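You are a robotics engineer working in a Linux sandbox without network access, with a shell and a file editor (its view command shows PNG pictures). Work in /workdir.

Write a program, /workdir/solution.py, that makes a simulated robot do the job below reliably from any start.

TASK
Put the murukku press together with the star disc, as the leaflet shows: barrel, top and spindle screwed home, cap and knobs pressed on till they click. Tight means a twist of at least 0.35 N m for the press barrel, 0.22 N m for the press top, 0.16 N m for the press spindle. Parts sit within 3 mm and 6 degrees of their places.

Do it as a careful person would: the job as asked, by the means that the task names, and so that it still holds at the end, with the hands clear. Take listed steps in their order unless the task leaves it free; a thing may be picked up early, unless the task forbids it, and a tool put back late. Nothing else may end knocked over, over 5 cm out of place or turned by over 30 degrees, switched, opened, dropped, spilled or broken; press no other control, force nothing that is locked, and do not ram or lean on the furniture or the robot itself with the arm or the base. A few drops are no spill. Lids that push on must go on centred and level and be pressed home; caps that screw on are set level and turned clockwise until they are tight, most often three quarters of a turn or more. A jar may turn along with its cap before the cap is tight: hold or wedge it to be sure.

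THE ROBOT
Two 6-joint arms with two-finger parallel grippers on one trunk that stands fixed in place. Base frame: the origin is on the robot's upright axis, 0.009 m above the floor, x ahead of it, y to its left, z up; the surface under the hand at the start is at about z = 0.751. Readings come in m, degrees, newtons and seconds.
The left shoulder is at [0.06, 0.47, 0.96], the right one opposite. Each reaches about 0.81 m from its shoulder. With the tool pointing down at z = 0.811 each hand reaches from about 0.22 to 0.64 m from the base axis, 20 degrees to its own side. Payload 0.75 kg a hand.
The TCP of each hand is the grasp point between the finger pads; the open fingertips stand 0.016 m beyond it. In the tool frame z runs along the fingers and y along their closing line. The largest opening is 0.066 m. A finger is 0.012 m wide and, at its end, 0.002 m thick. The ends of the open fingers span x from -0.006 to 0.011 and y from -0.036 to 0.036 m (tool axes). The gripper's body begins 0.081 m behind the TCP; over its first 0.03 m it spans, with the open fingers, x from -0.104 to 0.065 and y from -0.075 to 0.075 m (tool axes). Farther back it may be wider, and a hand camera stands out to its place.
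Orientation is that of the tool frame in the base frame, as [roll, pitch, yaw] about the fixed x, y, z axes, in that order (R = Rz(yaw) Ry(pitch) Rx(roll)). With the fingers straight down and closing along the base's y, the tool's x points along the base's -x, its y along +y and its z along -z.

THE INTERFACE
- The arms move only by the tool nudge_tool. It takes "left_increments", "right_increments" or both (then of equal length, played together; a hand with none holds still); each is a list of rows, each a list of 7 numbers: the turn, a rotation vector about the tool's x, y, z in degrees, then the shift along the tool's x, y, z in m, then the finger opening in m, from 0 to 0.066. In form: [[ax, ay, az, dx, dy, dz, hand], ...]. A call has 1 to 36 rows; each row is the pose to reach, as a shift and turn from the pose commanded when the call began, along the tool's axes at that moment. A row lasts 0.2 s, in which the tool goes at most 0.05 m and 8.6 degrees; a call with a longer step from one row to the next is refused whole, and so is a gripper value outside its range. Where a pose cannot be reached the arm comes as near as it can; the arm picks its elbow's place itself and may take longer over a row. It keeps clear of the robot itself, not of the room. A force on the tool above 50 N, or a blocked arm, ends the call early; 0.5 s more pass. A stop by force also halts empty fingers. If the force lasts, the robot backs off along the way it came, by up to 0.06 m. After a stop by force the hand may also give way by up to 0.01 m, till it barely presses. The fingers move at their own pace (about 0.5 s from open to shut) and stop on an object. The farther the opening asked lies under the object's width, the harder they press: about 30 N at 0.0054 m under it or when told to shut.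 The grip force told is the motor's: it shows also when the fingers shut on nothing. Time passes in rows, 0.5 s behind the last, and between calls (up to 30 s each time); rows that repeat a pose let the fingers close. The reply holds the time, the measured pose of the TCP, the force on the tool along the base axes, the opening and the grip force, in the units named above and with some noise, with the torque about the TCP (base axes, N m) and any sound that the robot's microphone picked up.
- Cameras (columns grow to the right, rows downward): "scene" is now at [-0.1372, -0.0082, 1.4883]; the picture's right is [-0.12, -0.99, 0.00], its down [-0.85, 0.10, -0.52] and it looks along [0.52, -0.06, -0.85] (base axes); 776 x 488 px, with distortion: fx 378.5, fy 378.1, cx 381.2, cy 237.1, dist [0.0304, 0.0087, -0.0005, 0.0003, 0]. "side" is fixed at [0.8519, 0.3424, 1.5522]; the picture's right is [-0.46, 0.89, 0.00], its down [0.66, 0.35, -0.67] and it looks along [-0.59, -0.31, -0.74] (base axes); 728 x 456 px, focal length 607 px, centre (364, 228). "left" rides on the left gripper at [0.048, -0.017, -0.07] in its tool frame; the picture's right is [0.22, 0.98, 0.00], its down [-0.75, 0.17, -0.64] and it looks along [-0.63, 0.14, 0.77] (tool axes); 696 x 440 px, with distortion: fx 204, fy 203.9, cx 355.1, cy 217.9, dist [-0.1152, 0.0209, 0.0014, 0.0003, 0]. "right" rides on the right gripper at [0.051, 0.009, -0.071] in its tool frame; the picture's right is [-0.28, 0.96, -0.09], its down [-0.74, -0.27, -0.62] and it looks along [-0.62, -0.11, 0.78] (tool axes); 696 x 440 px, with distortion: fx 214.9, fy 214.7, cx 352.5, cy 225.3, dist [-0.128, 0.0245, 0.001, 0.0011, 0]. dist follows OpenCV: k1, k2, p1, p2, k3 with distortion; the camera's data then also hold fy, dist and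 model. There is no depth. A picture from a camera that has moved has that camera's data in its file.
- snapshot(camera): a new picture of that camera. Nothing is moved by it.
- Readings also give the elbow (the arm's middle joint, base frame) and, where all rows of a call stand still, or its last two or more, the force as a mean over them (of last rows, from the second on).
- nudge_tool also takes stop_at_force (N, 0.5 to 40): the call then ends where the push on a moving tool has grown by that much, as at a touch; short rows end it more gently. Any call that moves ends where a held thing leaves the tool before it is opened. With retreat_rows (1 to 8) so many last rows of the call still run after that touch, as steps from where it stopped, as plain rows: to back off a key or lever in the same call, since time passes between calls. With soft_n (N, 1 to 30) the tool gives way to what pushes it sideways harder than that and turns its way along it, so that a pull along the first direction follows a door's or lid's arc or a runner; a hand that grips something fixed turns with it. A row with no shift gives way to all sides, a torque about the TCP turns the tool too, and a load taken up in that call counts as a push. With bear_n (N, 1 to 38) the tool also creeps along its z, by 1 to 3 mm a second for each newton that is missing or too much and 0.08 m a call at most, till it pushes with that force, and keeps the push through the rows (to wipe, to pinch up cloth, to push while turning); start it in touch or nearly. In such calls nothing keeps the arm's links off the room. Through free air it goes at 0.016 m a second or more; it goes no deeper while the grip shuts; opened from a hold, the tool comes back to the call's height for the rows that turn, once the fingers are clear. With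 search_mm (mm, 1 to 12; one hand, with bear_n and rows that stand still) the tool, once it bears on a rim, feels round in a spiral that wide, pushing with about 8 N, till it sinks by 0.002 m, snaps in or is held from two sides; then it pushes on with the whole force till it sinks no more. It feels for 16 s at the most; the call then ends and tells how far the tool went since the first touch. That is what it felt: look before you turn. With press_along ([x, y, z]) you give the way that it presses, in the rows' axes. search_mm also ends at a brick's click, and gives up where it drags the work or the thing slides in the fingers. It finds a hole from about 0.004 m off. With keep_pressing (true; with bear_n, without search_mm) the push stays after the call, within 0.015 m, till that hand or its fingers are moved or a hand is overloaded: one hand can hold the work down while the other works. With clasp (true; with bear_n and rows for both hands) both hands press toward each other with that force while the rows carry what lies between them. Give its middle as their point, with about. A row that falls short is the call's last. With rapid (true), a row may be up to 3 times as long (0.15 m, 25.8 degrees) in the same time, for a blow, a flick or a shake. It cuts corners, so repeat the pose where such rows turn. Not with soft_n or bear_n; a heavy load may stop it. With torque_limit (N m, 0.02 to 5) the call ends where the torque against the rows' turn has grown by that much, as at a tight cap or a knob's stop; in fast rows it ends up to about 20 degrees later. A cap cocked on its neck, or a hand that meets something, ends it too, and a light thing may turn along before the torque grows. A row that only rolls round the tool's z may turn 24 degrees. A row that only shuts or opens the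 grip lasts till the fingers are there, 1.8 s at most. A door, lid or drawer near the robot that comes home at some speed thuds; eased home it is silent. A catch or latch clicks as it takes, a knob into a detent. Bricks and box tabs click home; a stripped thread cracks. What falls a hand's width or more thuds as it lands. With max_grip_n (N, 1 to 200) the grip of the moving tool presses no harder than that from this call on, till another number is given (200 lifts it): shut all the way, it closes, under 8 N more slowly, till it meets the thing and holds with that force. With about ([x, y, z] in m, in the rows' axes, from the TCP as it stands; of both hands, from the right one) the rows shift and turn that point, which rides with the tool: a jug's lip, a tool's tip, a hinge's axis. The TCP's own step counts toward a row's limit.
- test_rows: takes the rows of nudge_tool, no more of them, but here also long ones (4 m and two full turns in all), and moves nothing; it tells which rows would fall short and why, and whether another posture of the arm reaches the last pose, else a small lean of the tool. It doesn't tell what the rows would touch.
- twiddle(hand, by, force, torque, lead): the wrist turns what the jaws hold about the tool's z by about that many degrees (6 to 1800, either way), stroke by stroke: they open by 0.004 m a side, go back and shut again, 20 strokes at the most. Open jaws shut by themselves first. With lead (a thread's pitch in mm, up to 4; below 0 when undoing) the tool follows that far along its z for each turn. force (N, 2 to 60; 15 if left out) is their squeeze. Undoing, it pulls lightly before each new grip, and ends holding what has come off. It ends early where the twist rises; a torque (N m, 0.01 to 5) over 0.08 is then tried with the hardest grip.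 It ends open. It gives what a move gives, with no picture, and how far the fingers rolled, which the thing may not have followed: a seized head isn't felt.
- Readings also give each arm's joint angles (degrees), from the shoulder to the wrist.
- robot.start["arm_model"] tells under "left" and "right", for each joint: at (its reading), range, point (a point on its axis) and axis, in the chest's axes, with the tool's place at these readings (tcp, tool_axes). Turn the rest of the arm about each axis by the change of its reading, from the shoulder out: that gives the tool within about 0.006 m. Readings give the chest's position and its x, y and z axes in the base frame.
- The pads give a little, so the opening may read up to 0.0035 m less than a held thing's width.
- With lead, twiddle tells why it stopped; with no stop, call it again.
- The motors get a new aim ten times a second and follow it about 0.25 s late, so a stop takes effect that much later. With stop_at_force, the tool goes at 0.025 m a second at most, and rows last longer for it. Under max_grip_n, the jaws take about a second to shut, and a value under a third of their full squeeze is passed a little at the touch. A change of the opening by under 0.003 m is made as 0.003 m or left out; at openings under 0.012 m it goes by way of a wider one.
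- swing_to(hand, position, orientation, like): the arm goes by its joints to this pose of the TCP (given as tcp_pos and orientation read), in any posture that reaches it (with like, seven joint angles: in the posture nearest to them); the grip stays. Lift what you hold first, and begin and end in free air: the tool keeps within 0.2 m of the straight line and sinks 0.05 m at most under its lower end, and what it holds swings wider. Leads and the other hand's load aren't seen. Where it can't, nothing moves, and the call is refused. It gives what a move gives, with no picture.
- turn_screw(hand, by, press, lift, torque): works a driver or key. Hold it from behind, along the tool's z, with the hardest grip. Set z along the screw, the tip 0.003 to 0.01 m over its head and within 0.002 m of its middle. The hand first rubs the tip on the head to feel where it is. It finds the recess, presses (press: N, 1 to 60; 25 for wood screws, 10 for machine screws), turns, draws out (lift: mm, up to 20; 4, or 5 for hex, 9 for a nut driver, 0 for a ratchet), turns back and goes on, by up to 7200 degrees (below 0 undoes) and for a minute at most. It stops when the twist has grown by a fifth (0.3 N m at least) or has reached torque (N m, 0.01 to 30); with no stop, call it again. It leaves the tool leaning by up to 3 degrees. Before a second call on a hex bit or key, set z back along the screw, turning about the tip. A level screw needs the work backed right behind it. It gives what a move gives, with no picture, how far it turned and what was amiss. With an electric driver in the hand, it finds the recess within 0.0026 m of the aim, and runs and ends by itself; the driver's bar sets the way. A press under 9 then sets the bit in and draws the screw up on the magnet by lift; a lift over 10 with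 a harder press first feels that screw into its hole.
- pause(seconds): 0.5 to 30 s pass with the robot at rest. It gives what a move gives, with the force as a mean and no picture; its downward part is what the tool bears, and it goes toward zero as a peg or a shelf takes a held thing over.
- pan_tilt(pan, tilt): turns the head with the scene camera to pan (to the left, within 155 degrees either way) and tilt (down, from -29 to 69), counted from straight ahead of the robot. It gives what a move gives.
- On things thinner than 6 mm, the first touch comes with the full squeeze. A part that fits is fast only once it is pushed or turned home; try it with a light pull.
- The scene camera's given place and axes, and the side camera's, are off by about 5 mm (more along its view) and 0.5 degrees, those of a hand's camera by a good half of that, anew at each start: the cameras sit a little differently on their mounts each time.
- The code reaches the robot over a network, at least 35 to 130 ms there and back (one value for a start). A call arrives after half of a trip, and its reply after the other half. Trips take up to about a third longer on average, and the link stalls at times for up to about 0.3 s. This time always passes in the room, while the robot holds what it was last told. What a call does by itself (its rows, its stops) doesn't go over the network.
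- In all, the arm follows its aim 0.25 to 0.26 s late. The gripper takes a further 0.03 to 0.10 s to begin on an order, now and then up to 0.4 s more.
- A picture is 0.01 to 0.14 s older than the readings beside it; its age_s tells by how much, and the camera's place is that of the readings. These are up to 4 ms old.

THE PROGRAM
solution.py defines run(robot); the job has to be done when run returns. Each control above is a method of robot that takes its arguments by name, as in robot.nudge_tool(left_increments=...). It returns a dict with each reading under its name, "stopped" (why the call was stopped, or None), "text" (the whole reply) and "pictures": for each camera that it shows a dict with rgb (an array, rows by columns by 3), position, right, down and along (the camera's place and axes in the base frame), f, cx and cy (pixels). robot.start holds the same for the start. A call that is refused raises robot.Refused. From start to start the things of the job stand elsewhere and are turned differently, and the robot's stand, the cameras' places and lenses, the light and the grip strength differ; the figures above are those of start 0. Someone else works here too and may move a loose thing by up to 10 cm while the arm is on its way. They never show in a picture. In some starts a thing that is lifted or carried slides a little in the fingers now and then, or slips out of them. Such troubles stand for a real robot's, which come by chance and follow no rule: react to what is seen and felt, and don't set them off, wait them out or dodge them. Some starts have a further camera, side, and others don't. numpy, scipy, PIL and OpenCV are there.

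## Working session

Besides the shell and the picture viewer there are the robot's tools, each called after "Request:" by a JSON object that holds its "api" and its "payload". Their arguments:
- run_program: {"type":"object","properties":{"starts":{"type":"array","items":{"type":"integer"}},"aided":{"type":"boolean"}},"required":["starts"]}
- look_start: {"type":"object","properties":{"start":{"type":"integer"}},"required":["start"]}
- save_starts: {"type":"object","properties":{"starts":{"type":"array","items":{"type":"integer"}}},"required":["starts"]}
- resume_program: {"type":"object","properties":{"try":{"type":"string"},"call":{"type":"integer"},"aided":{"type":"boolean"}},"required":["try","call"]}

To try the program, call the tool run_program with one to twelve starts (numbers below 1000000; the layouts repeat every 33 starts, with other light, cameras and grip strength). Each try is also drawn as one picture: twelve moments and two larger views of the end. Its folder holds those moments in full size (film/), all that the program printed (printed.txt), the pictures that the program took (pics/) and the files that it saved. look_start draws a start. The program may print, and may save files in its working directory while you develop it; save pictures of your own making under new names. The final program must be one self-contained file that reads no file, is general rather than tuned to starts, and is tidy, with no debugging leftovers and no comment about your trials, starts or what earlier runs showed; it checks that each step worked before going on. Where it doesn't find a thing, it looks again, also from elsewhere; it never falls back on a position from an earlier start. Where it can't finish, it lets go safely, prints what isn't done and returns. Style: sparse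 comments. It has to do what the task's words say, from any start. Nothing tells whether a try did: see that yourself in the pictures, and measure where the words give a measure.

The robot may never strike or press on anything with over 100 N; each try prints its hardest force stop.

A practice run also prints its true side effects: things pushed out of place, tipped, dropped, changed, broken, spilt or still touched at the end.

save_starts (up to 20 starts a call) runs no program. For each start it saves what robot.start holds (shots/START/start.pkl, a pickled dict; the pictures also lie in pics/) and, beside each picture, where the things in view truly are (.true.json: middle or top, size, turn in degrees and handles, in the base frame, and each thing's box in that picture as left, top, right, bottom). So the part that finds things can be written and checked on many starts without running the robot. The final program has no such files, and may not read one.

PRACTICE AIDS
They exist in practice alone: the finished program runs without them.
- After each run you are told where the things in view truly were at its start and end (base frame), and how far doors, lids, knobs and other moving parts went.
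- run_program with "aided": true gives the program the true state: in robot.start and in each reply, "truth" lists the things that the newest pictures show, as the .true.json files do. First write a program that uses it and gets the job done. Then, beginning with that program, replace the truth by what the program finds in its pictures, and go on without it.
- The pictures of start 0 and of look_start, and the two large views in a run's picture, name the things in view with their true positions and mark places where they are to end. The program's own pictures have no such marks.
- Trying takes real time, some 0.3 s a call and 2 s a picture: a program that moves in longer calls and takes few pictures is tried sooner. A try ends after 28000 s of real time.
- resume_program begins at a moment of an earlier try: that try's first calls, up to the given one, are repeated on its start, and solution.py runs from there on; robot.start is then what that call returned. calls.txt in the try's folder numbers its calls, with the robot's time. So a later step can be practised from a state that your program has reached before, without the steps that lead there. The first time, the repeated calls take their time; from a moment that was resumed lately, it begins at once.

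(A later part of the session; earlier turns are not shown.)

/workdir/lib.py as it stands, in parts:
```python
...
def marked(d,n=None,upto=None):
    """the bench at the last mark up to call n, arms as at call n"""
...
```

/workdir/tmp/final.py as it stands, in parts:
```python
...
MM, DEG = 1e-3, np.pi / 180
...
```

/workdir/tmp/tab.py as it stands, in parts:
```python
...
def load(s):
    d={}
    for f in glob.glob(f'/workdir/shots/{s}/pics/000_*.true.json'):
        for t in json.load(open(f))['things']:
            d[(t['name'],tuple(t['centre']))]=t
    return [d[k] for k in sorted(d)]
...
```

Request:
{"api": "run_program", "payload": {"starts": [180,181,185,186,187,188,190,191,192,193,194,195]}}

```text
start 180: the program ran to its end; ended at 1582 s after 877 calls; force stops 0; side effects: none; picture: runs/048_start180/film.png
truly, at the start (base frame, m): press stand middle [0.409, -0.154, 0.801], turned -87.0 degrees; star disc middle [0.374, 0.053, 0.783], turned 108.0 degrees; press piston middle [0.405, 0.226, 0.799], turned 112.0 degrees; cross handle middle [0.302, -0.479, 0.776], turned -79.0 degrees; press barrel middle [0.479, 0.114, 0.808], turned -179.0 degrees; press top middle [0.457, -0.02, 0.788], turned -171.0 degrees; press spindle middle [0.443, -0.28, 0.78], turned 48.0 degrees; spindle cap middle [0.398, -0.345, 0.778], turned -20.0 degrees; wooden knob middle [0.302, -0.272, 0.775], turned -177.0 degrees; wooden knob middle [0.345, -0.532, 0.775], turned 65.0 degrees; pinhole disc middle [0.372, 0.135, 0.783], turned -90.0 degrees; ribbon disc middle [0.371, -0.029, 0.783], turned -90.0 degrees; disc board middle [0.42, 0.053, 0.773], turned -90.0 degrees; murukku leaflet middle [0.617, -0.051, 0.897], turned -91.0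 degrees; spindle board middle [0.426, -0.378, 0.783], turned -98.0 degrees
truly, at the end (base frame, m): press stand middle [0.407, -0.157, 0.801], turned -140.0 degrees; star disc middle [0.407, -0.158, 0.827], turned 18.0 degrees; press piston middle [0.408, -0.157, 0.862], turned 20.0 degrees; cross handle middle [0.407, -0.157, 0.967], turned 154.0 degrees; press barrel middle [0.407, -0.157, 0.863], turned -85.0 degrees; press top middle [0.407, -0.157, 0.903], turned -40.0 degrees; press spindle middle [0.407, -0.157, 0.935], turned 34.0 degrees; spindle cap middle [0.407, -0.157, 0.973], turned -63.0 degrees; wooden knob middle [0.362, -0.135, 0.978], turned 160.0 degrees; wooden knob middle [0.453, -0.179, 0.978], turned -128.0 degrees; press lever middle [0.489, 0.507, 0.832], turned to -0.0 degrees (shut 0.0, open 140.0); press plate middle [0.455, 0.516, 0.798], turned to -0.0 degrees (shut 0.0, open 112.0); puri press middle [0.455, 0.517, 0.799], turned -106.0 degrees; spindle board middle [0.426, -0.378, 0.783], turned -98.0 degrees; bottle cap middle [0.563, -0.651, 0.783], turned -38.0 degrees
truly, parts that move: press lever turns from 0 (shut) to 140 (open) degrees: -0 at the start, -0 to -0 on the way, -0 at the end; press plate turns from 0 (shut) to 112 (open) degrees: -0 at the start, -0 to -0 on the way, -0 at the end

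start 181: the program ran to its end; ended at 1831 s after 1122 calls; force stops 0; side effects: mp cap on the floor; picture: runs/048_start181/film.png
truly, at the start (base frame, m): press stand middle [0.539, -0.042, 0.808], turned -80.0 degrees; star disc middle [0.438, 0.151, 0.787], turned -50.0 degrees; press piston middle [0.53, 0.158, 0.814], turned 91.0 degrees; cross handle middle [0.672, -0.276, 0.789], turned 137.0 degrees; press barrel middle [0.477, 0.316, 0.795], turned 131.0 degrees; press top middle [0.556, 0.094, 0.793], turned -175.0 degrees; press spindle middle [0.481, -0.268, 0.782], turned 5.0 degrees; spindle cap middle [0.43, -0.079, 0.774], turned 117.0 degrees; wooden knob middle [0.497, -0.185, 0.788], turned 176.0 degrees; wooden knob middle [0.539, -0.402, 0.78], turned 29.0 degrees; pinhole disc middle [0.423, 0.233, 0.787], turned -78.0 degrees; ribbon disc middle [0.456, 0.077, 0.787], turned -78.0 degrees; disc board middle [0.489, 0.165, 0.777], turned -78.0 degrees; murukku leaflet middle [0.702, 0.11, 0.901], turned -78.0 degrees
truly, at the end (base frame, m): press stand middle [0.477, -0.104, 0.808], turned 137.0 degrees; star disc middle [0.478, -0.104, 0.836], turned -144.0 degrees; press piston middle [0.478, -0.104, 0.875], turned -27.0 degrees; cross handle middle [0.477, -0.104, 0.99], turned -132.0 degrees; press barrel middle [0.477, -0.104, 0.876], turned -54.0 degrees; press top middle [0.477, -0.104, 0.92], turned 28.0 degrees; press spindle middle [0.477, -0.104, 0.955], turned -71.0 degrees; spindle cap middle [0.658, -1.565, 0.017], turned 87.0 degrees; wooden knob middle [0.488, -0.216, 0.788], turned -178.0 degrees; wooden knob middle [0.54, -0.416, 0.78], turned -75.0 degrees; press lever middle [0.439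, 0.644, 0.835], turned to -0.0 degrees (shut 0.0, open 140.0); press plate middle [0.411, 0.624, 0.801], turned to -0.0 degrees (shut 0.0, open 112.0); puri press middle [0.41, 0.624, 0.802], turned -56.0 degrees; pinhole disc middle [0.423, 0.233, 0.787], turned -78.0 degrees
truly, parts that move: press lever turns from 0 (shut) to 140 (open) degrees: -0 at the start, -0 to -0 on the way, -0 at the end; press plate turns from 0 (shut) to 112 (open) degrees: -0 at the start, -0 to -0 on the way, -0 at the end
cap: no hand can take hold of it
cap: it is not to be seen
cap: it is not to be seen
cap: it is not to be seen
cap: it is not to be seen
cap: it is not to be seen
cap: it is not to be seen

start 185: the program ran to its end; ended at 1648 s after 895 calls; force stops 0; side effects: none; picture: runs/048_start185/film.png
truly, at the start (base frame, m): press stand middle [0.378, -0.14, 0.798], turned -86.0 degrees; star disc middle [0.339, 0.096, 0.776], turned -94.0 degrees; press piston middle [0.418, 0.105, 0.803], turned 26.0 degrees; cross handle middle [0.441, -0.422, 0.779], turned -69.0 degrees; press barrel middle [0.447, 0.21, 0.79], turned 56.0 degrees; press top middle [0.405, 0.024, 0.783], turned -3.0 degrees; press spindle middle [0.343, -0.562, 0.769], turned -66.0 degrees; spindle cap middle [0.27, -0.126, 0.765], turned 134.0 degrees; wooden knob middle [0.464, -0.283, 0.779], turned 144.0 degrees; wooden knob middle [0.261, -0.446, 0.779], turned -99.0 degrees; ribbon disc middle [0.333, 0.021, 0.776], turned -93.0 degrees; disc board middle [0.384, 0.09, 0.766], turned -93.0 degrees; pinhole disc middle [0.341, 0.164, 0.776], turned -93.0 degrees; spindle board middle [0.385, -0.373, 0.778], turned -108.0 degrees; murukku leaflet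 middle [0.575, -0.026, 0.891], turned -95.0 degrees; bottle cap middle [0.478, -0.64, 0.777], turned 27.0 degrees
truly, at the end (base frame, m): press stand middle [0.375, -0.139, 0.798], turned 156.0 degrees; star disc middle [0.374, -0.139, 0.826], turned -171.0 degrees; press piston middle [0.374, -0.139, 0.865], turned -127.0 degrees; cross handle middle [0.375, -0.139, 0.979], turned -132.0 degrees; press barrel middle [0.375, -0.139, 0.866], turned 132.0 degrees; press top middle [0.375, -0.139, 0.909], turned 57.0 degrees; press spindle middle [0.375, -0.139, 0.944], turned 169.0 degrees; spindle cap middle [0.375, -0.139, 0.985], turned 147.0 degrees; wooden knob middle [0.338, -0.18, 0.991], turned -86.0 degrees; wooden knob middle [0.412, -0.098, 0.991], turned -180.0 degrees; press lever middle [0.486, 0.576, 0.826], turned to -0.0 degrees (shut 0.0, open 140.0); press plate middle [0.458, 0.555, 0.792], turned to -0.0 degrees (shut 0.0, open 112.0); puri press middle [0.457, 0.555, 0.793], turned -54.0 degrees; spindle board middle [0.382, -0.372, 0.778], turned -108.0 degrees; bottle cap middle [0.478, -0.64, 0.777], turned 27.0 degrees
truly, parts that move: press lever turns from 0 (shut) to 140 (open) degrees: -0 at the start, -0 to -0 on the way, -0 at the end; press plate turns from 0 (shut) to 112 (open) degrees: -0 at the start, -0 to -0 on the way, -0 at the end

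start 186: the program ran to its end; ended at 1602 s after 904 calls; force stops 0; side effects: none; picture: runs/048_start186/film.png
truly, at the start (base frame, m): press stand middle [0.384, -0.212, 0.794], turned -78.0 degrees; star disc middle [0.323, 0.023, 0.777], turned 82.0 degrees; press piston middle [0.399, 0.038, 0.801], turned 77.0 degrees; cross handle middle [0.29, -0.496, 0.777], turned 71.0 degrees; press barrel middle [0.436, 0.179, 0.784], turned -44.0 degrees; press top middle [0.403, -0.052, 0.782], turned -143.0 degrees; press spindle middle [0.51, -0.364, 0.768], turned -103.0 degrees; spindle cap middle [0.283, -0.164, 0.764], turned -12.0 degrees; wooden knob middle [0.257, -0.317, 0.769], turned -130.0 degrees; wooden knob middle [0.259, -0.211, 0.769], turned -139.0 degrees; ribbon disc middle [0.32, -0.048, 0.777], turned -90.0 degrees; disc board middle [0.37, 0.025, 0.768], turned -90.0 degrees; pinhole disc middle [0.32, 0.099, 0.777], turned -90.0 degrees; murukku leaflet middle [0.567, -0.072, 0.891], turned -90.0 degrees; spindle board middle [0.371, -0.405, 0.776], turned -90.0 degrees; big kneading bowl middle [0.719, -0.384, 0.814], turned -90.0 degrees
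truly, at the end (base frame, m): press stand middle [0.38, -0.227, 0.794], turned -152.0 degrees; star disc middle [0.38, -0.226, 0.819], turned 91.0 degrees; press piston middle [0.38, -0.226, 0.854], turned -25.0 degrees; cross handle middle [0.38, -0.227, 0.957], turned -117.0 degrees; press barrel middle [0.38, -0.227, 0.855], turned -109.0 degrees; press top middle [0.38, -0.227, 0.894], turned 109.0 degrees; press spindle middle [0.38, -0.227, 0.926], turned -173.0 degrees; spindle cap middle [0.38, -0.227, 0.963], turned -125.0 degrees; wooden knob middle [0.358, -0.271, 0.967], turned -166.0 degrees; wooden knob middle [0.402, -0.183, 0.967], turned 179.0 degrees; press lever middle [0.411, 0.459, 0.826], turned to -0.0 degrees (shut 0.0, open 140.0); press plate middle [0.393, 0.488, 0.792], turned to -0.0 degrees (shut 0.0, open 112.0); puri press middle [0.393, 0.49, 0.793], turned -149.0 degrees; spindle board middle [0.371, -0.405, 0.776], turned -90.0 degrees; bottle cap middle [0.517, -0.687, 0.777], turned 22.0 degrees
truly, parts that move: press lever turns from 0 (shut) to 140 (open) degrees: -0 at the start, -0 to -0 on the way, -0 at the end; press plate turns from 0 (shut) to 112 (open) degrees: -0 at the start, -0 to -0 on the way, -0 at the end

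start 187: the program ran to its end; ended at 1571 s after 886 calls; force stops 0; side effects: none; picture: runs/048_start187/film.png
truly, at the start (base frame, m): press stand middle [0.42, -0.059, 0.79], turned -69.0 degrees; star disc middle [0.38, 0.16, 0.771], turned -91.0 degrees; press piston middle [0.51, 0.327, 0.788], turned 14.0 degrees; cross handle middle [0.477, -0.242, 0.772], turned -158.0 degrees; press barrel middle [0.463, 0.232, 0.798], turned 172.0 degrees; press top middle [0.464, 0.118, 0.776], turned 172.0 degrees; press spindle middle [0.548, -0.343, 0.762], turned 24.0 degrees; spindle cap middle [0.326, -0.409, 0.758], turned 18.0 degrees; wooden knob middle [0.545, -0.294, 0.763], turned 88.0 degrees; wooden knob middle [0.297, -0.342, 0.763], turned -100.0 degrees; ribbon disc middle [0.374, 0.088, 0.771], turned -91.0 degrees; pinhole disc middle [0.376, 0.23, 0.771], turned -91.0 degrees; disc board middle [0.428, 0.158, 0.761], turned -91.0 degrees; spindle board middle [0.422, -0.277, 0.771], turned -92.0 degrees; murukku leaflet middle [0.631, 0.049, 0.885], turned -93.0 degrees
truly, at the end (base frame, m): press stand middle [0.406, -0.062, 0.79], turned -141.0 degrees; star disc middle [0.406, -0.062, 0.817], turned 102.0 degrees; press piston middle [0.406, -0.061, 0.854], turned -128.0 degrees; cross handle middle [0.406, -0.062, 0.964], turned 168.0 degrees; press barrel middle [0.406, -0.062, 0.856], turned -170.0 degrees; press top middle [0.406, -0.062, 0.897], turned -42.0 degrees; press spindle middle [0.406, -0.062, 0.931], turned 46.0 degrees; spindle cap middle [0.406, -0.062, 0.971], turned 165.0 degrees; wooden knob middle [0.355, -0.05, 0.976], turned -172.0 degrees; wooden knob middle [0.458, -0.073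, 0.976], turned -102.0 degrees; press lever middle [0.514, 0.594, 0.819], turned to -0.0 degrees (shut 0.0, open 140.0); press plate middle [0.484, 0.613, 0.785], turned to -0.0 degrees (shut 0.0, open 112.0); puri press middle [0.484, 0.614, 0.786], turned -124.0 degrees; bottle cap middle [0.561, -0.566, 0.77], turned -24.0 degrees; pinhole disc middle [0.376, 0.23, 0.771], turned -91.0 degrees; spindle board middle [0.421, -0.276, 0.771], turned -92.0 degrees
truly, parts that move: press lever turns from 0 (shut) to 140 (open) degrees: -0 at the start, -0 to -0 on the way, -0 at the end; press plate turns from 0 (shut) to 112 (open) degrees: -0 at the start, -0 to -0 on the way, -0 at the end

start 188: the program ran to its end; ended at 1644 s after 956 calls; force stops 0; side effects: none; picture: runs/048_start188/film.png
truly, at the start (base frame, m): press stand middle [0.457, 0.039, 0.805], turned -91.0 degrees; star disc middle [0.45, 0.233, 0.785], turned -79.0 degrees; press piston middle [0.541, 0.205, 0.812], turned -35.0 degrees; cross handle middle [0.466, -0.26, 0.787], turned -77.0 degrees; press barrel middle [0.529, 0.287, 0.813], turned -96.0 degrees; press top middle [0.556, 0.384, 0.783], turned -97.0 degrees; press spindle middle [0.417, -0.117, 0.785], turned -155.0 degrees; spindle cap middle [0.343, -0.262, 0.781], turned -71.0 degrees; wooden knob middle [0.35, -0.173, 0.786], turned 148.0 degrees; wooden knob middle [0.403, -0.345, 0.778], turned -88.0 degrees; ribbon disc middle [0.438, 0.165, 0.785], turned -98.0 degrees; pinhole disc middle [0.459, 0.307, 0.785], turned -98.0 degrees; spindle board middle [0.429, -0.185, 0.786], turned -107.0 degrees; disc board middle [0.498, 0.229, 0.775], turned -98.0 degrees; murukku leaflet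 middle [0.678, 0.1, 0.899], turned -99.0 degrees
truly, at the end (base frame, m): press stand middle [0.44, 0.045, 0.805], turned 124.0 degrees; star disc middle [0.439, 0.045, 0.833], turned 55.0 degrees; press piston middle [0.44, 0.045, 0.872], turned -70.0 degrees; cross handle middle [0.44, 0.045, 0.985], turned -174.0 degrees; press barrel middle [0.44, 0.045, 0.873], turned -172.0 degrees; press top middle [0.44, 0.045, 0.916], turned -117.0 degrees; press spindle middle [0.44, 0.045, 0.951], turned 70.0 degrees; spindle cap middle [0.44, 0.045, 0.992], turned -128.0 degrees; wooden knob middle [0.385, 0.039, 0.997], turned -71.0 degrees; wooden knob middle [0.494, 0.051, 0.997], turned -139.0 degrees; bottle cap middle [0.532, -0.497, 0.784], turned -58.0 degrees; pinhole disc middle [0.459, 0.307, 0.785], turned -98.0 degrees; press plate middle [0.6, 0.674, 0.8], turned to -0.0 degrees (shut 0.0, open 112.0)
truly, parts that move: press plate turns from 0 (shut) to 112 (open) degrees: -0 at the start, -0 to -0 on the way, -0 at the end; press lever turns from 0 (shut) to 140 (open) degrees: -0 at the start, -0 to -0 on the way, -0 at the end

start 190: the program ran to its end; ended at 1861 s after 1078 calls; force stops 0; side effects: none; picture: runs/048_start190/film.png
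truly, at the start (base frame, m): press stand middle [0.384, -0.03, 0.804], turned -78.0 degrees; star disc middle [0.329, 0.184, 0.783], turned 91.0 degrees; press piston middle [0.432, 0.198, 0.81], turned 20.0 degrees; cross handle middle [0.394, -0.393, 0.777], turned 149.0 degrees; press barrel middle [0.365, 0.348, 0.793], turned -58.0 degrees; press top middle [0.436, 0.108, 0.789], turned -89.0 degrees; press spindle middle [0.51, -0.272, 0.781], turned 9.0 degrees; spindle cap middle [0.539, -0.172, 0.771], turned -110.0 degrees; wooden knob middle [0.337, -0.302, 0.785], turned -178.0 degrees; wooden knob middle [0.539, -0.219, 0.777], turned -1.0 degrees; ribbon disc middle [0.337, 0.108, 0.783], turned -85.0 degrees; disc board middle [0.378, 0.195, 0.773], turned -85.0 degrees; pinhole disc middle [0.322, 0.273, 0.783], turned -85.0 degrees; murukku leaflet middle [0.583, 0.115, 0.898], turned -85.0 degrees; spindle board middle [0.416, -0.234, 0.785], turned -85.0 degrees
truly, at the end (base frame, m): press stand middle [0.377, -0.029, 0.804], turned 40.0 degrees; star disc middle [0.377, -0.028, 0.832], turned 83.0 degrees; press piston middle [0.376, -0.029, 0.87], turned -63.0 degrees; cross handle middle [0.377, -0.029, 0.982], turned -136.0 degrees; press barrel middle [0.377, -0.029, 0.871], turned 59.0 degrees; press top middle [0.377, -0.029, 0.914], turned -35.0 degrees; press spindle middle [0.377, -0.029, 0.948], turned 43.0 degrees; spindle cap middle [0.377, -0.029, 0.989], turned -70.0 degrees; wooden knob middle [0.338, -0.066, 0.994], turned -125.0 degrees; wooden knob middle [0.416, 0.009, 0.994], turned -174.0 degrees; press lever middle [0.406, 0.647, 0.833], turned to -0.0 degrees (shut 0.0, open 140.0); press plate middle [0.378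, 0.669, 0.799], turned to -0.0 degrees (shut 0.0, open 112.0); puri press middle [0.379, 0.67, 0.799], turned -131.0 degrees; pinhole disc middle [0.322, 0.273, 0.783], turned -85.0 degrees; bottle cap middle [0.59, -0.504, 0.783], turned -12.0 degrees; spindle board middle [0.416, -0.234, 0.785], turned -85.0 degrees
truly, parts that move: press lever turns from 0 (shut) to 140 (open) degrees: -0 at the start, -0 to -0 on the way, -0 at the end; press plate turns from 0 (shut) to 112 (open) degrees: -0 at the start, -0 to -0 on the way, -0 at the end

start 191: the program ran to its end; ended at 1519 s after 871 calls; force stops 0; side effects: none; picture: runs/048_start191/film.png
truly, at the start (base frame, m): press stand middle [0.398, -0.104, 0.797], turned -74.0 degrees; star disc middle [0.34, 0.112, 0.779], turned 101.0 degrees; press piston middle [0.429, 0.114, 0.803], turned 12.0 degrees; cross handle middle [0.293, -0.431, 0.771], turned 103.0 degrees; press barrel middle [0.423, 0.184, 0.805], turned -26.0 degrees; press top middle [0.426, 0.047, 0.784], turned 11.0 degrees; press spindle middle [0.541, -0.345, 0.769], turned -150.0 degrees; spindle cap middle [0.375, -0.415, 0.773], turned -113.0 degrees; wooden knob middle [0.428, -0.234, 0.778], turned 161.0 degrees; wooden knob middle [0.541, -0.311, 0.77], turned -108.0 degrees; ribbon disc middle [0.343, 0.037, 0.779], turned -89.0 degrees; pinhole disc middle [0.339, 0.193, 0.779], turned -89.0 degrees; disc board middle [0.387, 0.116, 0.768], turned -89.0 degrees; spindle board middle [0.407, -0.334, 0.778], turned -88.0 degrees; murukku leaflet middle [0.592, 0.014, 0.892], turned -88.0 degrees
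truly, at the end (base frame, m): press stand middle [0.396, -0.106, 0.797], turned -158.0 degrees; star disc middle [0.397, -0.107, 0.823], turned -53.0 degrees; press piston middle [0.397, -0.106, 0.86], turned 27.0 degrees; cross handle middle [0.396, -0.106, 0.968], turned 58.0 degrees; press barrel middle [0.396, -0.106, 0.861], turned -141.0 degrees; press top middle [0.396, -0.106, 0.902], turned 103.0 degrees; press spindle middle [0.396, -0.106, 0.935], turned 60.0 degrees; spindle cap middle [0.396, -0.106, 0.974], turned 71.0 degrees; wooden knob middle [0.424, -0.062, 0.98], turned 168.0 degrees; wooden knob middle [0.369, -0.151, 0.98], turned -140.0 degrees; press lever middle [0.45, 0.58, 0.827], turned to -0.0 degrees (shut 0.0, open 140.0); press plate middle [0.416, 0.568, 0.793], turned to -0.0 degrees (shut 0.0, open 112.0); puri press middle [0.415, 0.569, 0.793], turned -72.0 degrees; spindle board middle [0.408, -0.334, 0.778], turned -88.0 degrees; bottle cap middle [0.565, -0.609, 0.777], turned 31.0 degrees; pinhole disc middle [0.339, 0.193, 0.779], turned -89.0 degrees
truly, parts that move: press lever turns from 0 (shut) to 140 (open) degrees: -0 at the start, -0 to -0 on the way, -0 at the end; press plate turns from 0 (shut) to 112 (open) degrees: -0 at the start, -0 to -0 on the way, -0 at the end

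start 192: the program ran to its end; ended at 1888 s after 1194 calls; force stops 0; side effects: none; picture: runs/048_start192/film.png
truly, at the start (base frame, m): press stand middle [0.488, -0.003, 0.805], turned -122.0 degrees; star disc middle [0.493, 0.214, 0.785], turned 70.0 degrees; press piston middle [0.572, 0.179, 0.812], turned -90.0 degrees; cross handle middle [0.494, -0.374, 0.787], turned -87.0 degrees; press barrel middle [0.572, 0.266, 0.802], turned 69.0 degrees; press top middle [0.524, 0.379, 0.783], turned -139.0 degrees; press spindle middle [0.387, -0.237, 0.784], turned -103.0 degrees; spindle cap middle [0.417, -0.2, 0.78], turned 171.0 degrees; wooden knob middle [0.463, -0.168, 0.786], turned -81.0 degrees; wooden knob middle [0.493, -0.252, 0.786], turned 33.0 degrees; ribbon disc middle [0.473, 0.143, 0.785], turned -102.0 degrees; spindle board middle [0.443, -0.252, 0.786], turned -104.0 degrees; pinhole disc middle [0.502, 0.283, 0.785], turned -102.0 degrees; disc board middle [0.533, 0.204, 0.775], turned -102.0 degrees; murukku leaflet middle [0.709, 0.069, 0.899], turned -101.0 degrees
truly, at the end (base frame, m): press stand middle [0.474, -0.002, 0.805], turned 162.0 degrees; star disc middle [0.474, -0.002, 0.834], turned -85.0 degrees; press piston middle [0.475, -0.001, 0.873], turned -104.0 degrees; cross handle middle [0.475, -0.001, 0.987], turned -165.0 degrees; press barrel middle [0.474, -0.002, 0.874], turned -135.0 degrees; press top middle [0.474, -0.002, 0.917], turned -89.0 degrees; press spindle middle [0.474, -0.002, 0.952], turned -44.0 degrees; spindle cap middle [0.474, -0.002, 0.994], turned 114.0 degrees; wooden knob middle [0.422, -0.016, 0.999], turned -178.0 degrees; wooden knob middle [0.528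, 0.013, 0.999], turned -88.0 degrees; bottle cap middle [0.527, -0.527, 0.784], turned 20.0 degrees; pinhole disc middle [0.502, 0.283, 0.785], turned -102.0 degrees; spindle board middle [0.445, -0.251, 0.786], turned -104.0 degrees
truly, parts that move: press lever turns from 0 (shut) to 140 (open) degrees: -0 at the start, -0 to -0 on the way, -0 at the end; press plate turns from 0 (shut) to 112 (open) degrees: -0 at the start, -0 to -0 on the way, -0 at the end

start 193: the program ran to its end; ended at 1556 s after 897 calls; force stops 1, the hardest at 62 N; side effects: none; picture: runs/048_start193/film.png
truly, at the start (base frame, m): press stand middle [0.456, -0.149, 0.799], turned -81.0 degrees; star disc middle [0.362, 0.034, 0.78], turned -88.0 degrees; press piston middle [0.443, 0.064, 0.806], turned 115.0 degrees; cross handle middle [0.555, -0.512, 0.773], turned -10.0 degrees; press barrel middle [0.424, 0.182, 0.788], turned 175.0 degrees; press top middle [0.471, -0.001, 0.785], turned 172.0 degrees; press spindle middle [0.413, -0.372, 0.779], turned 163.0 degrees; spindle cap middle [0.44, -0.43, 0.775], turned -104.0 degrees; wooden knob middle [0.557, -0.341, 0.78], turned -38.0 degrees; wooden knob middle [0.593, -0.414, 0.772], turned -33.0 degrees; pinhole disc middle [0.352, 0.109, 0.78], turned -80.0 degrees; ribbon disc middle [0.378, -0.034, 0.78], turned -80.0 degrees; disc board middle [0.417, 0.046, 0.77], turned -80.0 degrees; murukku leaflet middle [0.626, -0.01, 0.893], turned -81.0 degrees; spindle board middle [0.467, -0.362, 0.78], turned -80.0 degrees
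truly, at the end (base frame, m): press stand middle [0.456, -0.148, 0.799], turned -81.0 degrees; star disc middle [0.456, -0.148, 0.827], turned -121.0 degrees; press piston middle [0.457, -0.148, 0.866], turned 151.0 degrees; cross handle middle [0.456, -0.148, 0.979], turned 35.0 degrees; press barrel middle [0.456, -0.148, 0.867], turned -137.0 degrees; press top middle [0.456, -0.148, 0.91], turned -59.0 degrees; press spindle middle [0.456, -0.148, 0.944], turned -25.0 degrees; spindle cap middle [0.322, -0.045, 0.767], turned 79.0 degrees; wooden knob middle [0.501, -0.117, 0.991], turned -131.0 degrees; wooden knob middle [0.593, -0.414, 0.772], turned -33.0 degrees; press lever middle [0.409, 0.522, 0.828], turned to -0.0 degrees (shut 0.0, open 140.0); press plate middle [0.376, 0.512, 0.794], turned to -0.0 degrees (shut 0.0, open 112.0); puri press middle [0.375, 0.513, 0.794], turned -76.0 degrees; spindle board middle [0.467, -0.362, 0.78], turned -80.0 degrees
truly, parts that move: press lever turns from 0 (shut) to 140 (open) degrees: -0 at the start, -0 to -0 on the way, -0 at the end; press plate turns from 0 (shut) to 112 (open) degrees: -0 at the start, -0 to -0 on the way, -0 at the end
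cap: it did not click
cap: no fingertip can reach it
cap: no fingertip can reach it
cap: no fingertip can reach it
cap: no fingertip can reach it
cap: no fingertip can reach it
cap: no fingertip can reach it

start 194: the program ran to its end; ended at 2529 s after 1464 calls; force stops 0; side effects: none; picture: runs/048_start194/film.png
truly, at the start (base frame, m): press stand middle [0.307, -0.061, 0.79], turned -80.0 degrees; star disc middle [0.272, 0.138, 0.773], turned -99.0 degrees; press piston middle [0.358, 0.178, 0.797], turned -98.0 degrees; cross handle middle [0.368, -0.276, 0.773], turned 39.0 degrees; press barrel middle [0.349, 0.328, 0.779], turned -169.0 degrees; press top middle [0.349, 0.071, 0.777], turned -12.0 degrees; press spindle middle [0.257, -0.482, 0.763], turned 52.0 degrees; spindle cap middle [0.254, -0.331, 0.767], turned -47.0 degrees; wooden knob middle [0.268, -0.176, 0.767], turned 123.0 degrees; wooden knob middle [0.349, -0.196, 0.772], turned -145.0 degrees; murukku leaflet middle [0.517, 0.036, 0.887], turned -92.0 degrees; ribbon disc middle [0.268, 0.062, 0.773], turned -92.0 degrees; disc board middle [0.323, 0.139, 0.763], turned -92.0 degrees; pinhole disc middle [0.273, 0.22, 0.773], turned -92.0 degrees; spindle board middle [0.319, -0.294, 0.772], turned -93.0 degrees; big kneading bowl middle [0.66, -0.281, 0.809], turned -92.0 degrees
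truly, at the end (base frame, m): press stand middle [0.3, -0.068, 0.79], turned 144.0 degrees; star disc middle [0.299, -0.067, 0.816], turned -122.0 degrees; press piston middle [0.3, -0.068, 0.851], turned 56.0 degrees; cross handle middle [0.3, -0.068, 0.955], turned 159.0 degrees; press barrel middle [0.3, -0.068, 0.852], turned 166.0 degrees; press top middle [0.3, -0.068, 0.892], turned 22.0 degrees; press spindle middle [0.3, -0.068, 0.924], turned 159.0 degrees; spindle cap middle [0.3, -0.068, 0.961], turned -166.0 degrees; wooden knob middle [0.253, -0.05, 0.966], turned -137.0 degrees; wooden knob middle [0.347, -0.086, 0.966], turned -120.0 degrees; press lever middle [0.394, 0.619, 0.821], turned to -0.0 degrees (shut 0.0, open 140.0); press plate middle [0.36, 0.612, 0.787], turned to -0.0 degrees (shut 0.0, open 112.0); puri press middle [0.359, 0.613, 0.788], turned -80.0 degrees; bottle cap middle [0.459, -0.564, 0.772], turned 15.0 degrees; spindle board middle [0.319, -0.294, 0.772], turned -93.0 degrees; pinhole disc middle [0.273, 0.22, 0.773], turned -92.0 degrees
truly, parts that move: press lever turns from 0 (shut) to 140 (open) degrees: -0 at the start, -0 to -0 on the way, -0 at the end; press plate turns from 0 (shut) to 112 (open) degrees: -0 at the start, -0 to -0 on the way, -0 at the end
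knob: it is held so that it cannot be put in place

start 195: the program ran to its end; ended at 1746 s after 997 calls; force stops 0; side effects: none; picture: runs/048_start195/film.png
truly, at the start (base frame, m): press stand middle [0.41, -0.164, 0.804], turned -95.0 degrees; star disc middle [0.36, 0.052, 0.783], turned 94.0 degrees; press piston middle [0.443, 0.123, 0.81], turned 30.0 degrees; cross handle middle [0.397, -0.543, 0.782], turned -55.0 degrees; press barrel middle [0.447, 0.227, 0.793], turned 74.0 degrees; press top middle [0.446, -0.006, 0.789], turned -37.0 degrees; press spindle middle [0.347, -0.408, 0.783], turned -108.0 degrees; spindle cap middle [0.521, -0.317, 0.771], turned -33.0 degrees; wooden knob middle [0.288, -0.143, 0.776], turned -170.0 degrees; wooden knob middle [0.341, -0.531, 0.776], turned -71.0 degrees; pinhole disc middle [0.355, 0.134, 0.783], turned -90.0 degrees; disc board middle [0.403, 0.053, 0.773], turned -90.0 degrees; ribbon disc middle [0.354, -0.028, 0.782], turned -90.0 degrees; murukku leaflet middle [0.599, -0.046, 0.897], turned -90.0 degrees; spindle board middle [0.398, -0.391, 0.784], turned -93.0 degrees
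truly, at the end (base frame, m): press stand middle [0.409, -0.164, 0.804], turned -96.0 degrees; star disc middle [0.41, -0.163, 0.833], turned 100.0 degrees; press piston middle [0.41, -0.164, 0.872], turned 69.0 degrees; cross handle middle [0.409, -0.164, 0.988], turned 24.0 degrees; press barrel middle [0.409, -0.164, 0.874], turned -175.0 degrees; press top middle [0.409, -0.164, 0.917], turned 137.0 degrees; press spindle middle [0.409, -0.164, 0.953], turned -96.0 degrees; spindle cap middle [0.409, -0.164, 0.995], turned 17.0 degrees; wooden knob middle [0.359, -0.186, 1.0], turned 168.0 degrees; wooden knob middle [0.46, -0.141, 1.0], turned -102.0 degrees; press lever middle [0.454, 0.533, 0.832], turned to -0.0 degrees (shut 0.0, open 140.0); press plate middle [0.423, 0.515, 0.798], turned to -0.0 degrees (shut 0.0, open 112.0); puri press middle [0.422, 0.516, 0.798], turned -61.0 degrees; spindle board middle [0.398, -0.391, 0.784], turned -93.0 degrees; bottle cap middle [0.557, -0.644, 0.782], turned -19.0 degrees
truly, parts that move: press lever turns from 0 (shut) to 140 (open) degrees: -0 at the start, -0 to -0 on the way, -0 at the end; press plate turns from 0 (shut) to 112 (open) degrees: -0 at the start, -0 to -0 on the way, -0 at the end
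top: stopped in row 6 (right hand): the held thing left the tool; the commanded pose is now the measured one
```

```bash
cd /workdir && ./ov 048 | cut -c1-200; ./show 048_start193 'watch\|down\|   press\|settled\|twist\|stroke\|likel\|load' | sed -n '/==== cap/,$p' | cut -c1-110 | head -48
```

```text
start180: True 121;  0.603;  0.415;  0.33;
start181: True 121;  0.532;  0.416;  0.326; !886 no hand can take hold of it; False 992; False 1092; !1092 it is not to be seen; !1098 it is not to be seen; !1104 it is not to be seen; !1110 it is not
start185: True 121;  0.687;  0.553;  0.32;
start186: True 121; STOPPED 138 None;  0.762;  0.397;  0.352;  route -2.62;
start187: True 121;  0.629;  route -2.7;  0.477;  0.346;
start188: True 121;  0.606;  route -2.53;  0.408;  0.343;
start190: True 121;  0.542;  0.431;  0.336; STOPPED 670 None; True 1000;
start191: True 121;  route -2.21;  0.576;  0.517;  0.313;
start192: True 121;  0.608; True 496;  route -7.22;  0.45;  0.393;
start193: True 121;  0.56;  0.427;  0.432; !767 it did not click; !792 no fingertip can reach it; !813 no fingertip can reach it; !834 no fingertip can reach it; !855 no fingertip can reach it; !876 n
start194: True 122;  0.583; True 400;  0.492;  0.26;  route -2.02; True 1117; True 1235; True 1344; !1370 it is held so that it cannot be put in place;
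start195: True 121;  0.59; !350 stopped in row 6 (right hand)  the held thing l; True 459;  0.408;  0.271;
==== cap
 grasp 0.905 right (7 17.6 3) 20 False
 at [-0.7 -0.1 0.4] 3.2
 grip 0.194
 push 3 [0. 0. 0.] 14.1 
 push 7 [-0. -0. -0.] 13.7 
 push 11 [-0.2 -0.4 -0.2] 17 
 push 15 [-0.7 -0.6 -0.3] 22.2 
 push 19 [-0.9 -0.6 -0.2] 26.9 
 push 23 [-1. -0.8 -0.3] 29.1 
 push 27 [-0.9 -0.6 -1.1] 28.7 snap
 INSPECT 666 1.43 -1.28 8.54e-07 0.447
MARK cap 671 clock 1182 real 1741 cpu 114 mem 337
==== knob
 grasp 0.693 right (20.5 22.8 5) 50 False
 at [-0. 0.8 0.5] 3.7
 grip -0.526
 INSPECT 712 0.161 1.28 8.54e-07 0.666
 pinch right [ 1. -0.2 -0.5] 38.2 popthudsnap
 INSPECT 734 0.258 0.275 8.54e-07 0.57
 push 3 [0. 0. 0.] 3.7 
 push 7 [-0.3 -0.2 -4.2] 5.03 
 push 11 [-0.2 -0.1 -4.3] 10.4 
 push 15 [-0.1 -0.1 -4.3] 20.6 
 push 19 [-0.1 -0.1 -4.4] 25.8 
 push 23 [-0.1 -0.1 -4.4] 23.8 
 push 27 [-0. -0.1 -4.5] 30.2 
 push 31 [ 0.1 -0.1 -4.6] 38.7 
 push 35 [ 0.1 0. -4.6] 40.8 
 push 44 [ 0. -0.1 -4.6] 36.7 
 INSPECT 767 1.59 -3.39 0 0.23
TROUBLE 767 it did not click
 INSPECT 787 1.75 -10.7 0 0.18
TROUBLE 792 no fingertip can reach it
 INSPECT 808 0.834 -9.72 0 0.174
TROUBLE 813 no fingertip can reach it
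 INSPECT 829 1.39 -10.3 0.785 0.165
TROUBLE 834 no fingertip can reach it
 INSPECT 850 1.3 -10.5 0 0.207
TROUBLE 855 no fingertip can reach it
 INSPECT 871 2.89 -11 0 0.237
TROUBLE 876 no fingertip can reach it
 INSPECT 892 2.52 -11 1.17 0.179
TROUBLE 897 no fingertip can reach it
 cap.carry_out() File "solution.py", line 2270, in carry_out raise Trouble(f'the {self.kind} could not be fitt
```

```bash
cd /workdir && grep "====\|   press\|TIGHT\|strokes\|FOUND" runs/048_start181/out.txt | tr -d '[]' | awk '/press/{if ($5*$5+$6*$6>9) printf "(%s %s) ",$5,$6; next} {printf "\n%s ", $0}' | cut -c1-260; ./show 048_start181 'watch\|down\|   press\|settled\|twist\|stroke' | sed -n '/==== cap/,$p' | grep -v "^disc\|^holder\|^bottle\|^peg\|^knob\|^spindle\|^stars" | cut -c1-100 | head -14
```

```text
FOUND True 121 
==== disc 
==== barrel 
  strokes right 120 (-2.2 -2.2) (-2.1 -2.2) (-2.4 -2.9) (-1.5 -3.2) 
  TIGHT 0.532 
==== piston 
==== top 
  strokes right 150 (-3.1 -2.8) 
  TIGHT 0.416 (-4. -0.6) 
==== spindle 
  strokes right 150 
  TIGHT 0.326 (-3.6 -2.) 
==== handle 
==== cap 
FOUND False 992 
FOUND False 1092 
    say('====', kind); Fitting(bench, kind).carry_out(); mark(bench, kind)   File "solution.py", line 2270, in carry_out     raise Trouble(f'the {self.kind} could not be fitted') <run_path>.Trouble: the cap could not be fitted  
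==== cap
TROUBLE 886 no hand can take hold of it
cap 0.507
cap 0.375
FOUND False 992
cap 0.239
FOUND False 1092
TROUBLE 1092 it is not to be seen
TROUBLE 1098 it is not to be seen
TROUBLE 1104 it is not to be seen
TROUBLE 1110 it is not to be seen
TROUBLE 1116 it is not to be seen
TROUBLE 1122 it is not to be seen
 say('====', kind); Fitting(bench, kind).carry_out(); mark(bench, kind) File "solution.py", line 227
```

```bash
cd /workdir && cat > tmp/pp.py <<'E'
import pickle,glob,re,numpy as np
rows=[]
for d in sorted(glob.glob('runs/04[3-8]*')):
    f=open(d+'/log.pkl','rb'); L=[]
    while True:
        try: L.append(pickle.load(f))
        except EOFError: break
    t=open(d+'/out.txt').read(); ins=re.findall(r'INSPECT \d+ \S+ (\S+) .*\n(?:(?!.*INSPECT).*\n)*?  pinch',t); k=0
    for i,(n,name,kw,r) in enumerate(L[:-1]):
        for s in('left','right'):
            R=kw.get(s+'_increments')
            if R and R[0][6]==0 and L[i-1][3].get(s+'_opening',0)>.06 and .033<r[s+'_opening']<.044 and r[s+'_tcp_pos'][2]>.9:
                p=L[i-1][3]; q=L[i+1][3]; h=str(r.get('heard',''))+'|'+str(q.get('heard',''))
                rows.append(('pop' in h,d[5:],n,h,float(ins[min(k,len(ins)-1)]),round((r[s+'_tcp_pos'][2]-p[s+'_tcp_pos'][2])*1e3,1),round((q[s+'_tcp_pos'][2]-p[s+'_tcp_pos'][2])*1e3,1),round((q[s+'_opening']-r[s+'_opening'])*1e3,1),round(r['clock']-p['clock'],1),q[s+'_gripper_force'])); k+=1
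for r in rows:
    if r[0]: print(r[1:])
import collections
print(len(rows),collections.Counter(r[3] for r in rows))
A=np.array([r[4:] for r in rows if not r[0]]); print(np.percentile(A,[2,25,50,75,98],axis=0).T.round(1))
E
python tmp/pp.py; cat > tmp/c181.py <<'E'
from lib import *
ims=[]
b=marked('048_start181',886); print([(t.kind,np.int32(t.middle/MM).tolist()) for t in b.loose if t.kind=='cap'],b.press[0].middle)
for n in sorted(int(f.split('_')[-1][:-4]) for f in __import__('glob').glob('runs/048_start181/mark_*.pkl')): print(n,np.int32(marked('048_start181',n).press[0].middle/MM),end='; ')
E
./py tmp/c181.py
```

```text
97 Counter({'snap|': 97})
[[ 0.9  1.3  1.5  1.7  2.4]
 [-1.2 -0.5 -0.2  0.2  1. ]
 [-1.2 -0.5 -0.2  0.2  0.9]
 [ 0.   0.   0.   0.   0. ]
 [ 5.7  5.8  5.8  5.8  5.9]
 [29.7 32.8 33.  33.1 33.4]]
[('cap', [431, -79, 771])] [ 0.48 -0.1   0.8 ]
122 [541 -42 803]; 156 [541 -42 803]; 369 [516 -75 803]; 423 [516 -75 803]; 607 [493 -93 803]; 800 [ 479 -104  803]; 886 [ 480 -104  803]; 
```

```bash
cd /workdir && cat > tmp/pp2.py <<'E'
import pickle,glob,re,numpy as np
for d in sorted(glob.glob('runs/04[3-8]*')):
    f=open(d+'/log.pkl','rb'); L=[]
    while True:
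        try: L.append(pickle.load(f))
        except EOFError: break
    for i,(n,name,kw,r) in enumerate(L):
        if 'pop' in str(r.get('heard','')):
            s='left' if 'left_increments' in kw or kw.get('hand')=='left' else 'right'
            print(d[5:],n,' | '.join('%s%d z%.1f F%d o%d%s'%(l[1][0],len(l[2].get(s+'_increments',[])),(l[3][s+'_tcp_pos'][2]-r[s+'_tcp_pos'][2])*1e3,l[3][s+'_wrist_force'][2],l[3][s+'_opening']*1e3,' *'*(l[0]==n)) for l in L[i-3:i+3] if s+'_tcp_pos' in l[3]))
E
python tmp/pp2.py; ./show 048_start193 'watch\|   press\|twist\|stroke\|likel' | sed -n '/==== knob/,/pinch/p' | cut -c1-70 | tr '\n' ';'
```

```text
043_start23 809 n2 z3.6 F4 o22 | n2 z2.3 F0 o22 | n2 z2.3 F4 o22 | n2 z0.0 F7 o22 *
043_start23 906 n2 z9.4 F4 o22 | n2 z2.0 F6 o22 | n2 z1.8 F11 o22 | n2 z0.0 F8 o22 * | n2 z-1.4 F13 o22
043_start29 1030 n2 z134.6 F-5 o66 | s0 z7.7 F2 o66 | n6 z8.0 F2 o66 | n2 z0.0 F0 o2 * | n4 z0.0 F0 o2 | n2 z2.3 F-1 o66
043_start30 790 n2 z12.7 F4 o22 | n2 z6.9 F4 o22 | n2 z2.5 F8 o22 | n2 z0.0 F8 o22 *
045_start71 946 n2 z4.9 F3 o20 | n2 z1.7 F4 o20 | n2 z1.3 F7 o20 | n2 z0.0 F7 o20 *
046_start151 894 n2 z6.0 F4 o21 | n2 z2.0 F6 o21 | n2 z1.2 F9 o21 | n2 z0.0 F7 o21 *
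048_start193 704 n2 z2.6 F6 o21 | n2 z2.7 F6 o21 | n2 z1.7 F10 o21 | n2 z0.0 F9 o21 *
048_start195 935 n2 z6.2 F4 o22 | n2 z2.0 F5 o22 | n2 z1.8 F8 o22 | n2 z0.0 F5 o22 *
==== knob; grasp 0.693 right (20.5 22.8 5) 50 False; at [-0. 0.8 0.5] 3.7; grip -0.526; load 692 [ 0.3 -1.3 22.6] 0.181; load 695 [-0.3 0.1 7.4] 0.0882; settled [0.2 0.3 2.4]; down [-0.4 0.1 0.2] 4.1; down [ 0.4 -0.2 -1.4] 4.8; down [-0. -0.3 -5.6] 2.7; down [ 0.2 -0.1 -11.5] 3.7; down [ 0. 0.4 -15.1] 6.1; down [ 0.3 0.6 -15. ] 6.2; down [ 0.5 0.9 -15.9] 10.6; down [ 0.5 0.2 -17.6] 9.2; load 706 [ 3.6 -3.5 -17.5] 0.251; INSPECT 712 0.161 1.28 8.54e-07 0.666; pinch right [ 1. -0.2 -0.5] 38.2 popthudsnap;
```

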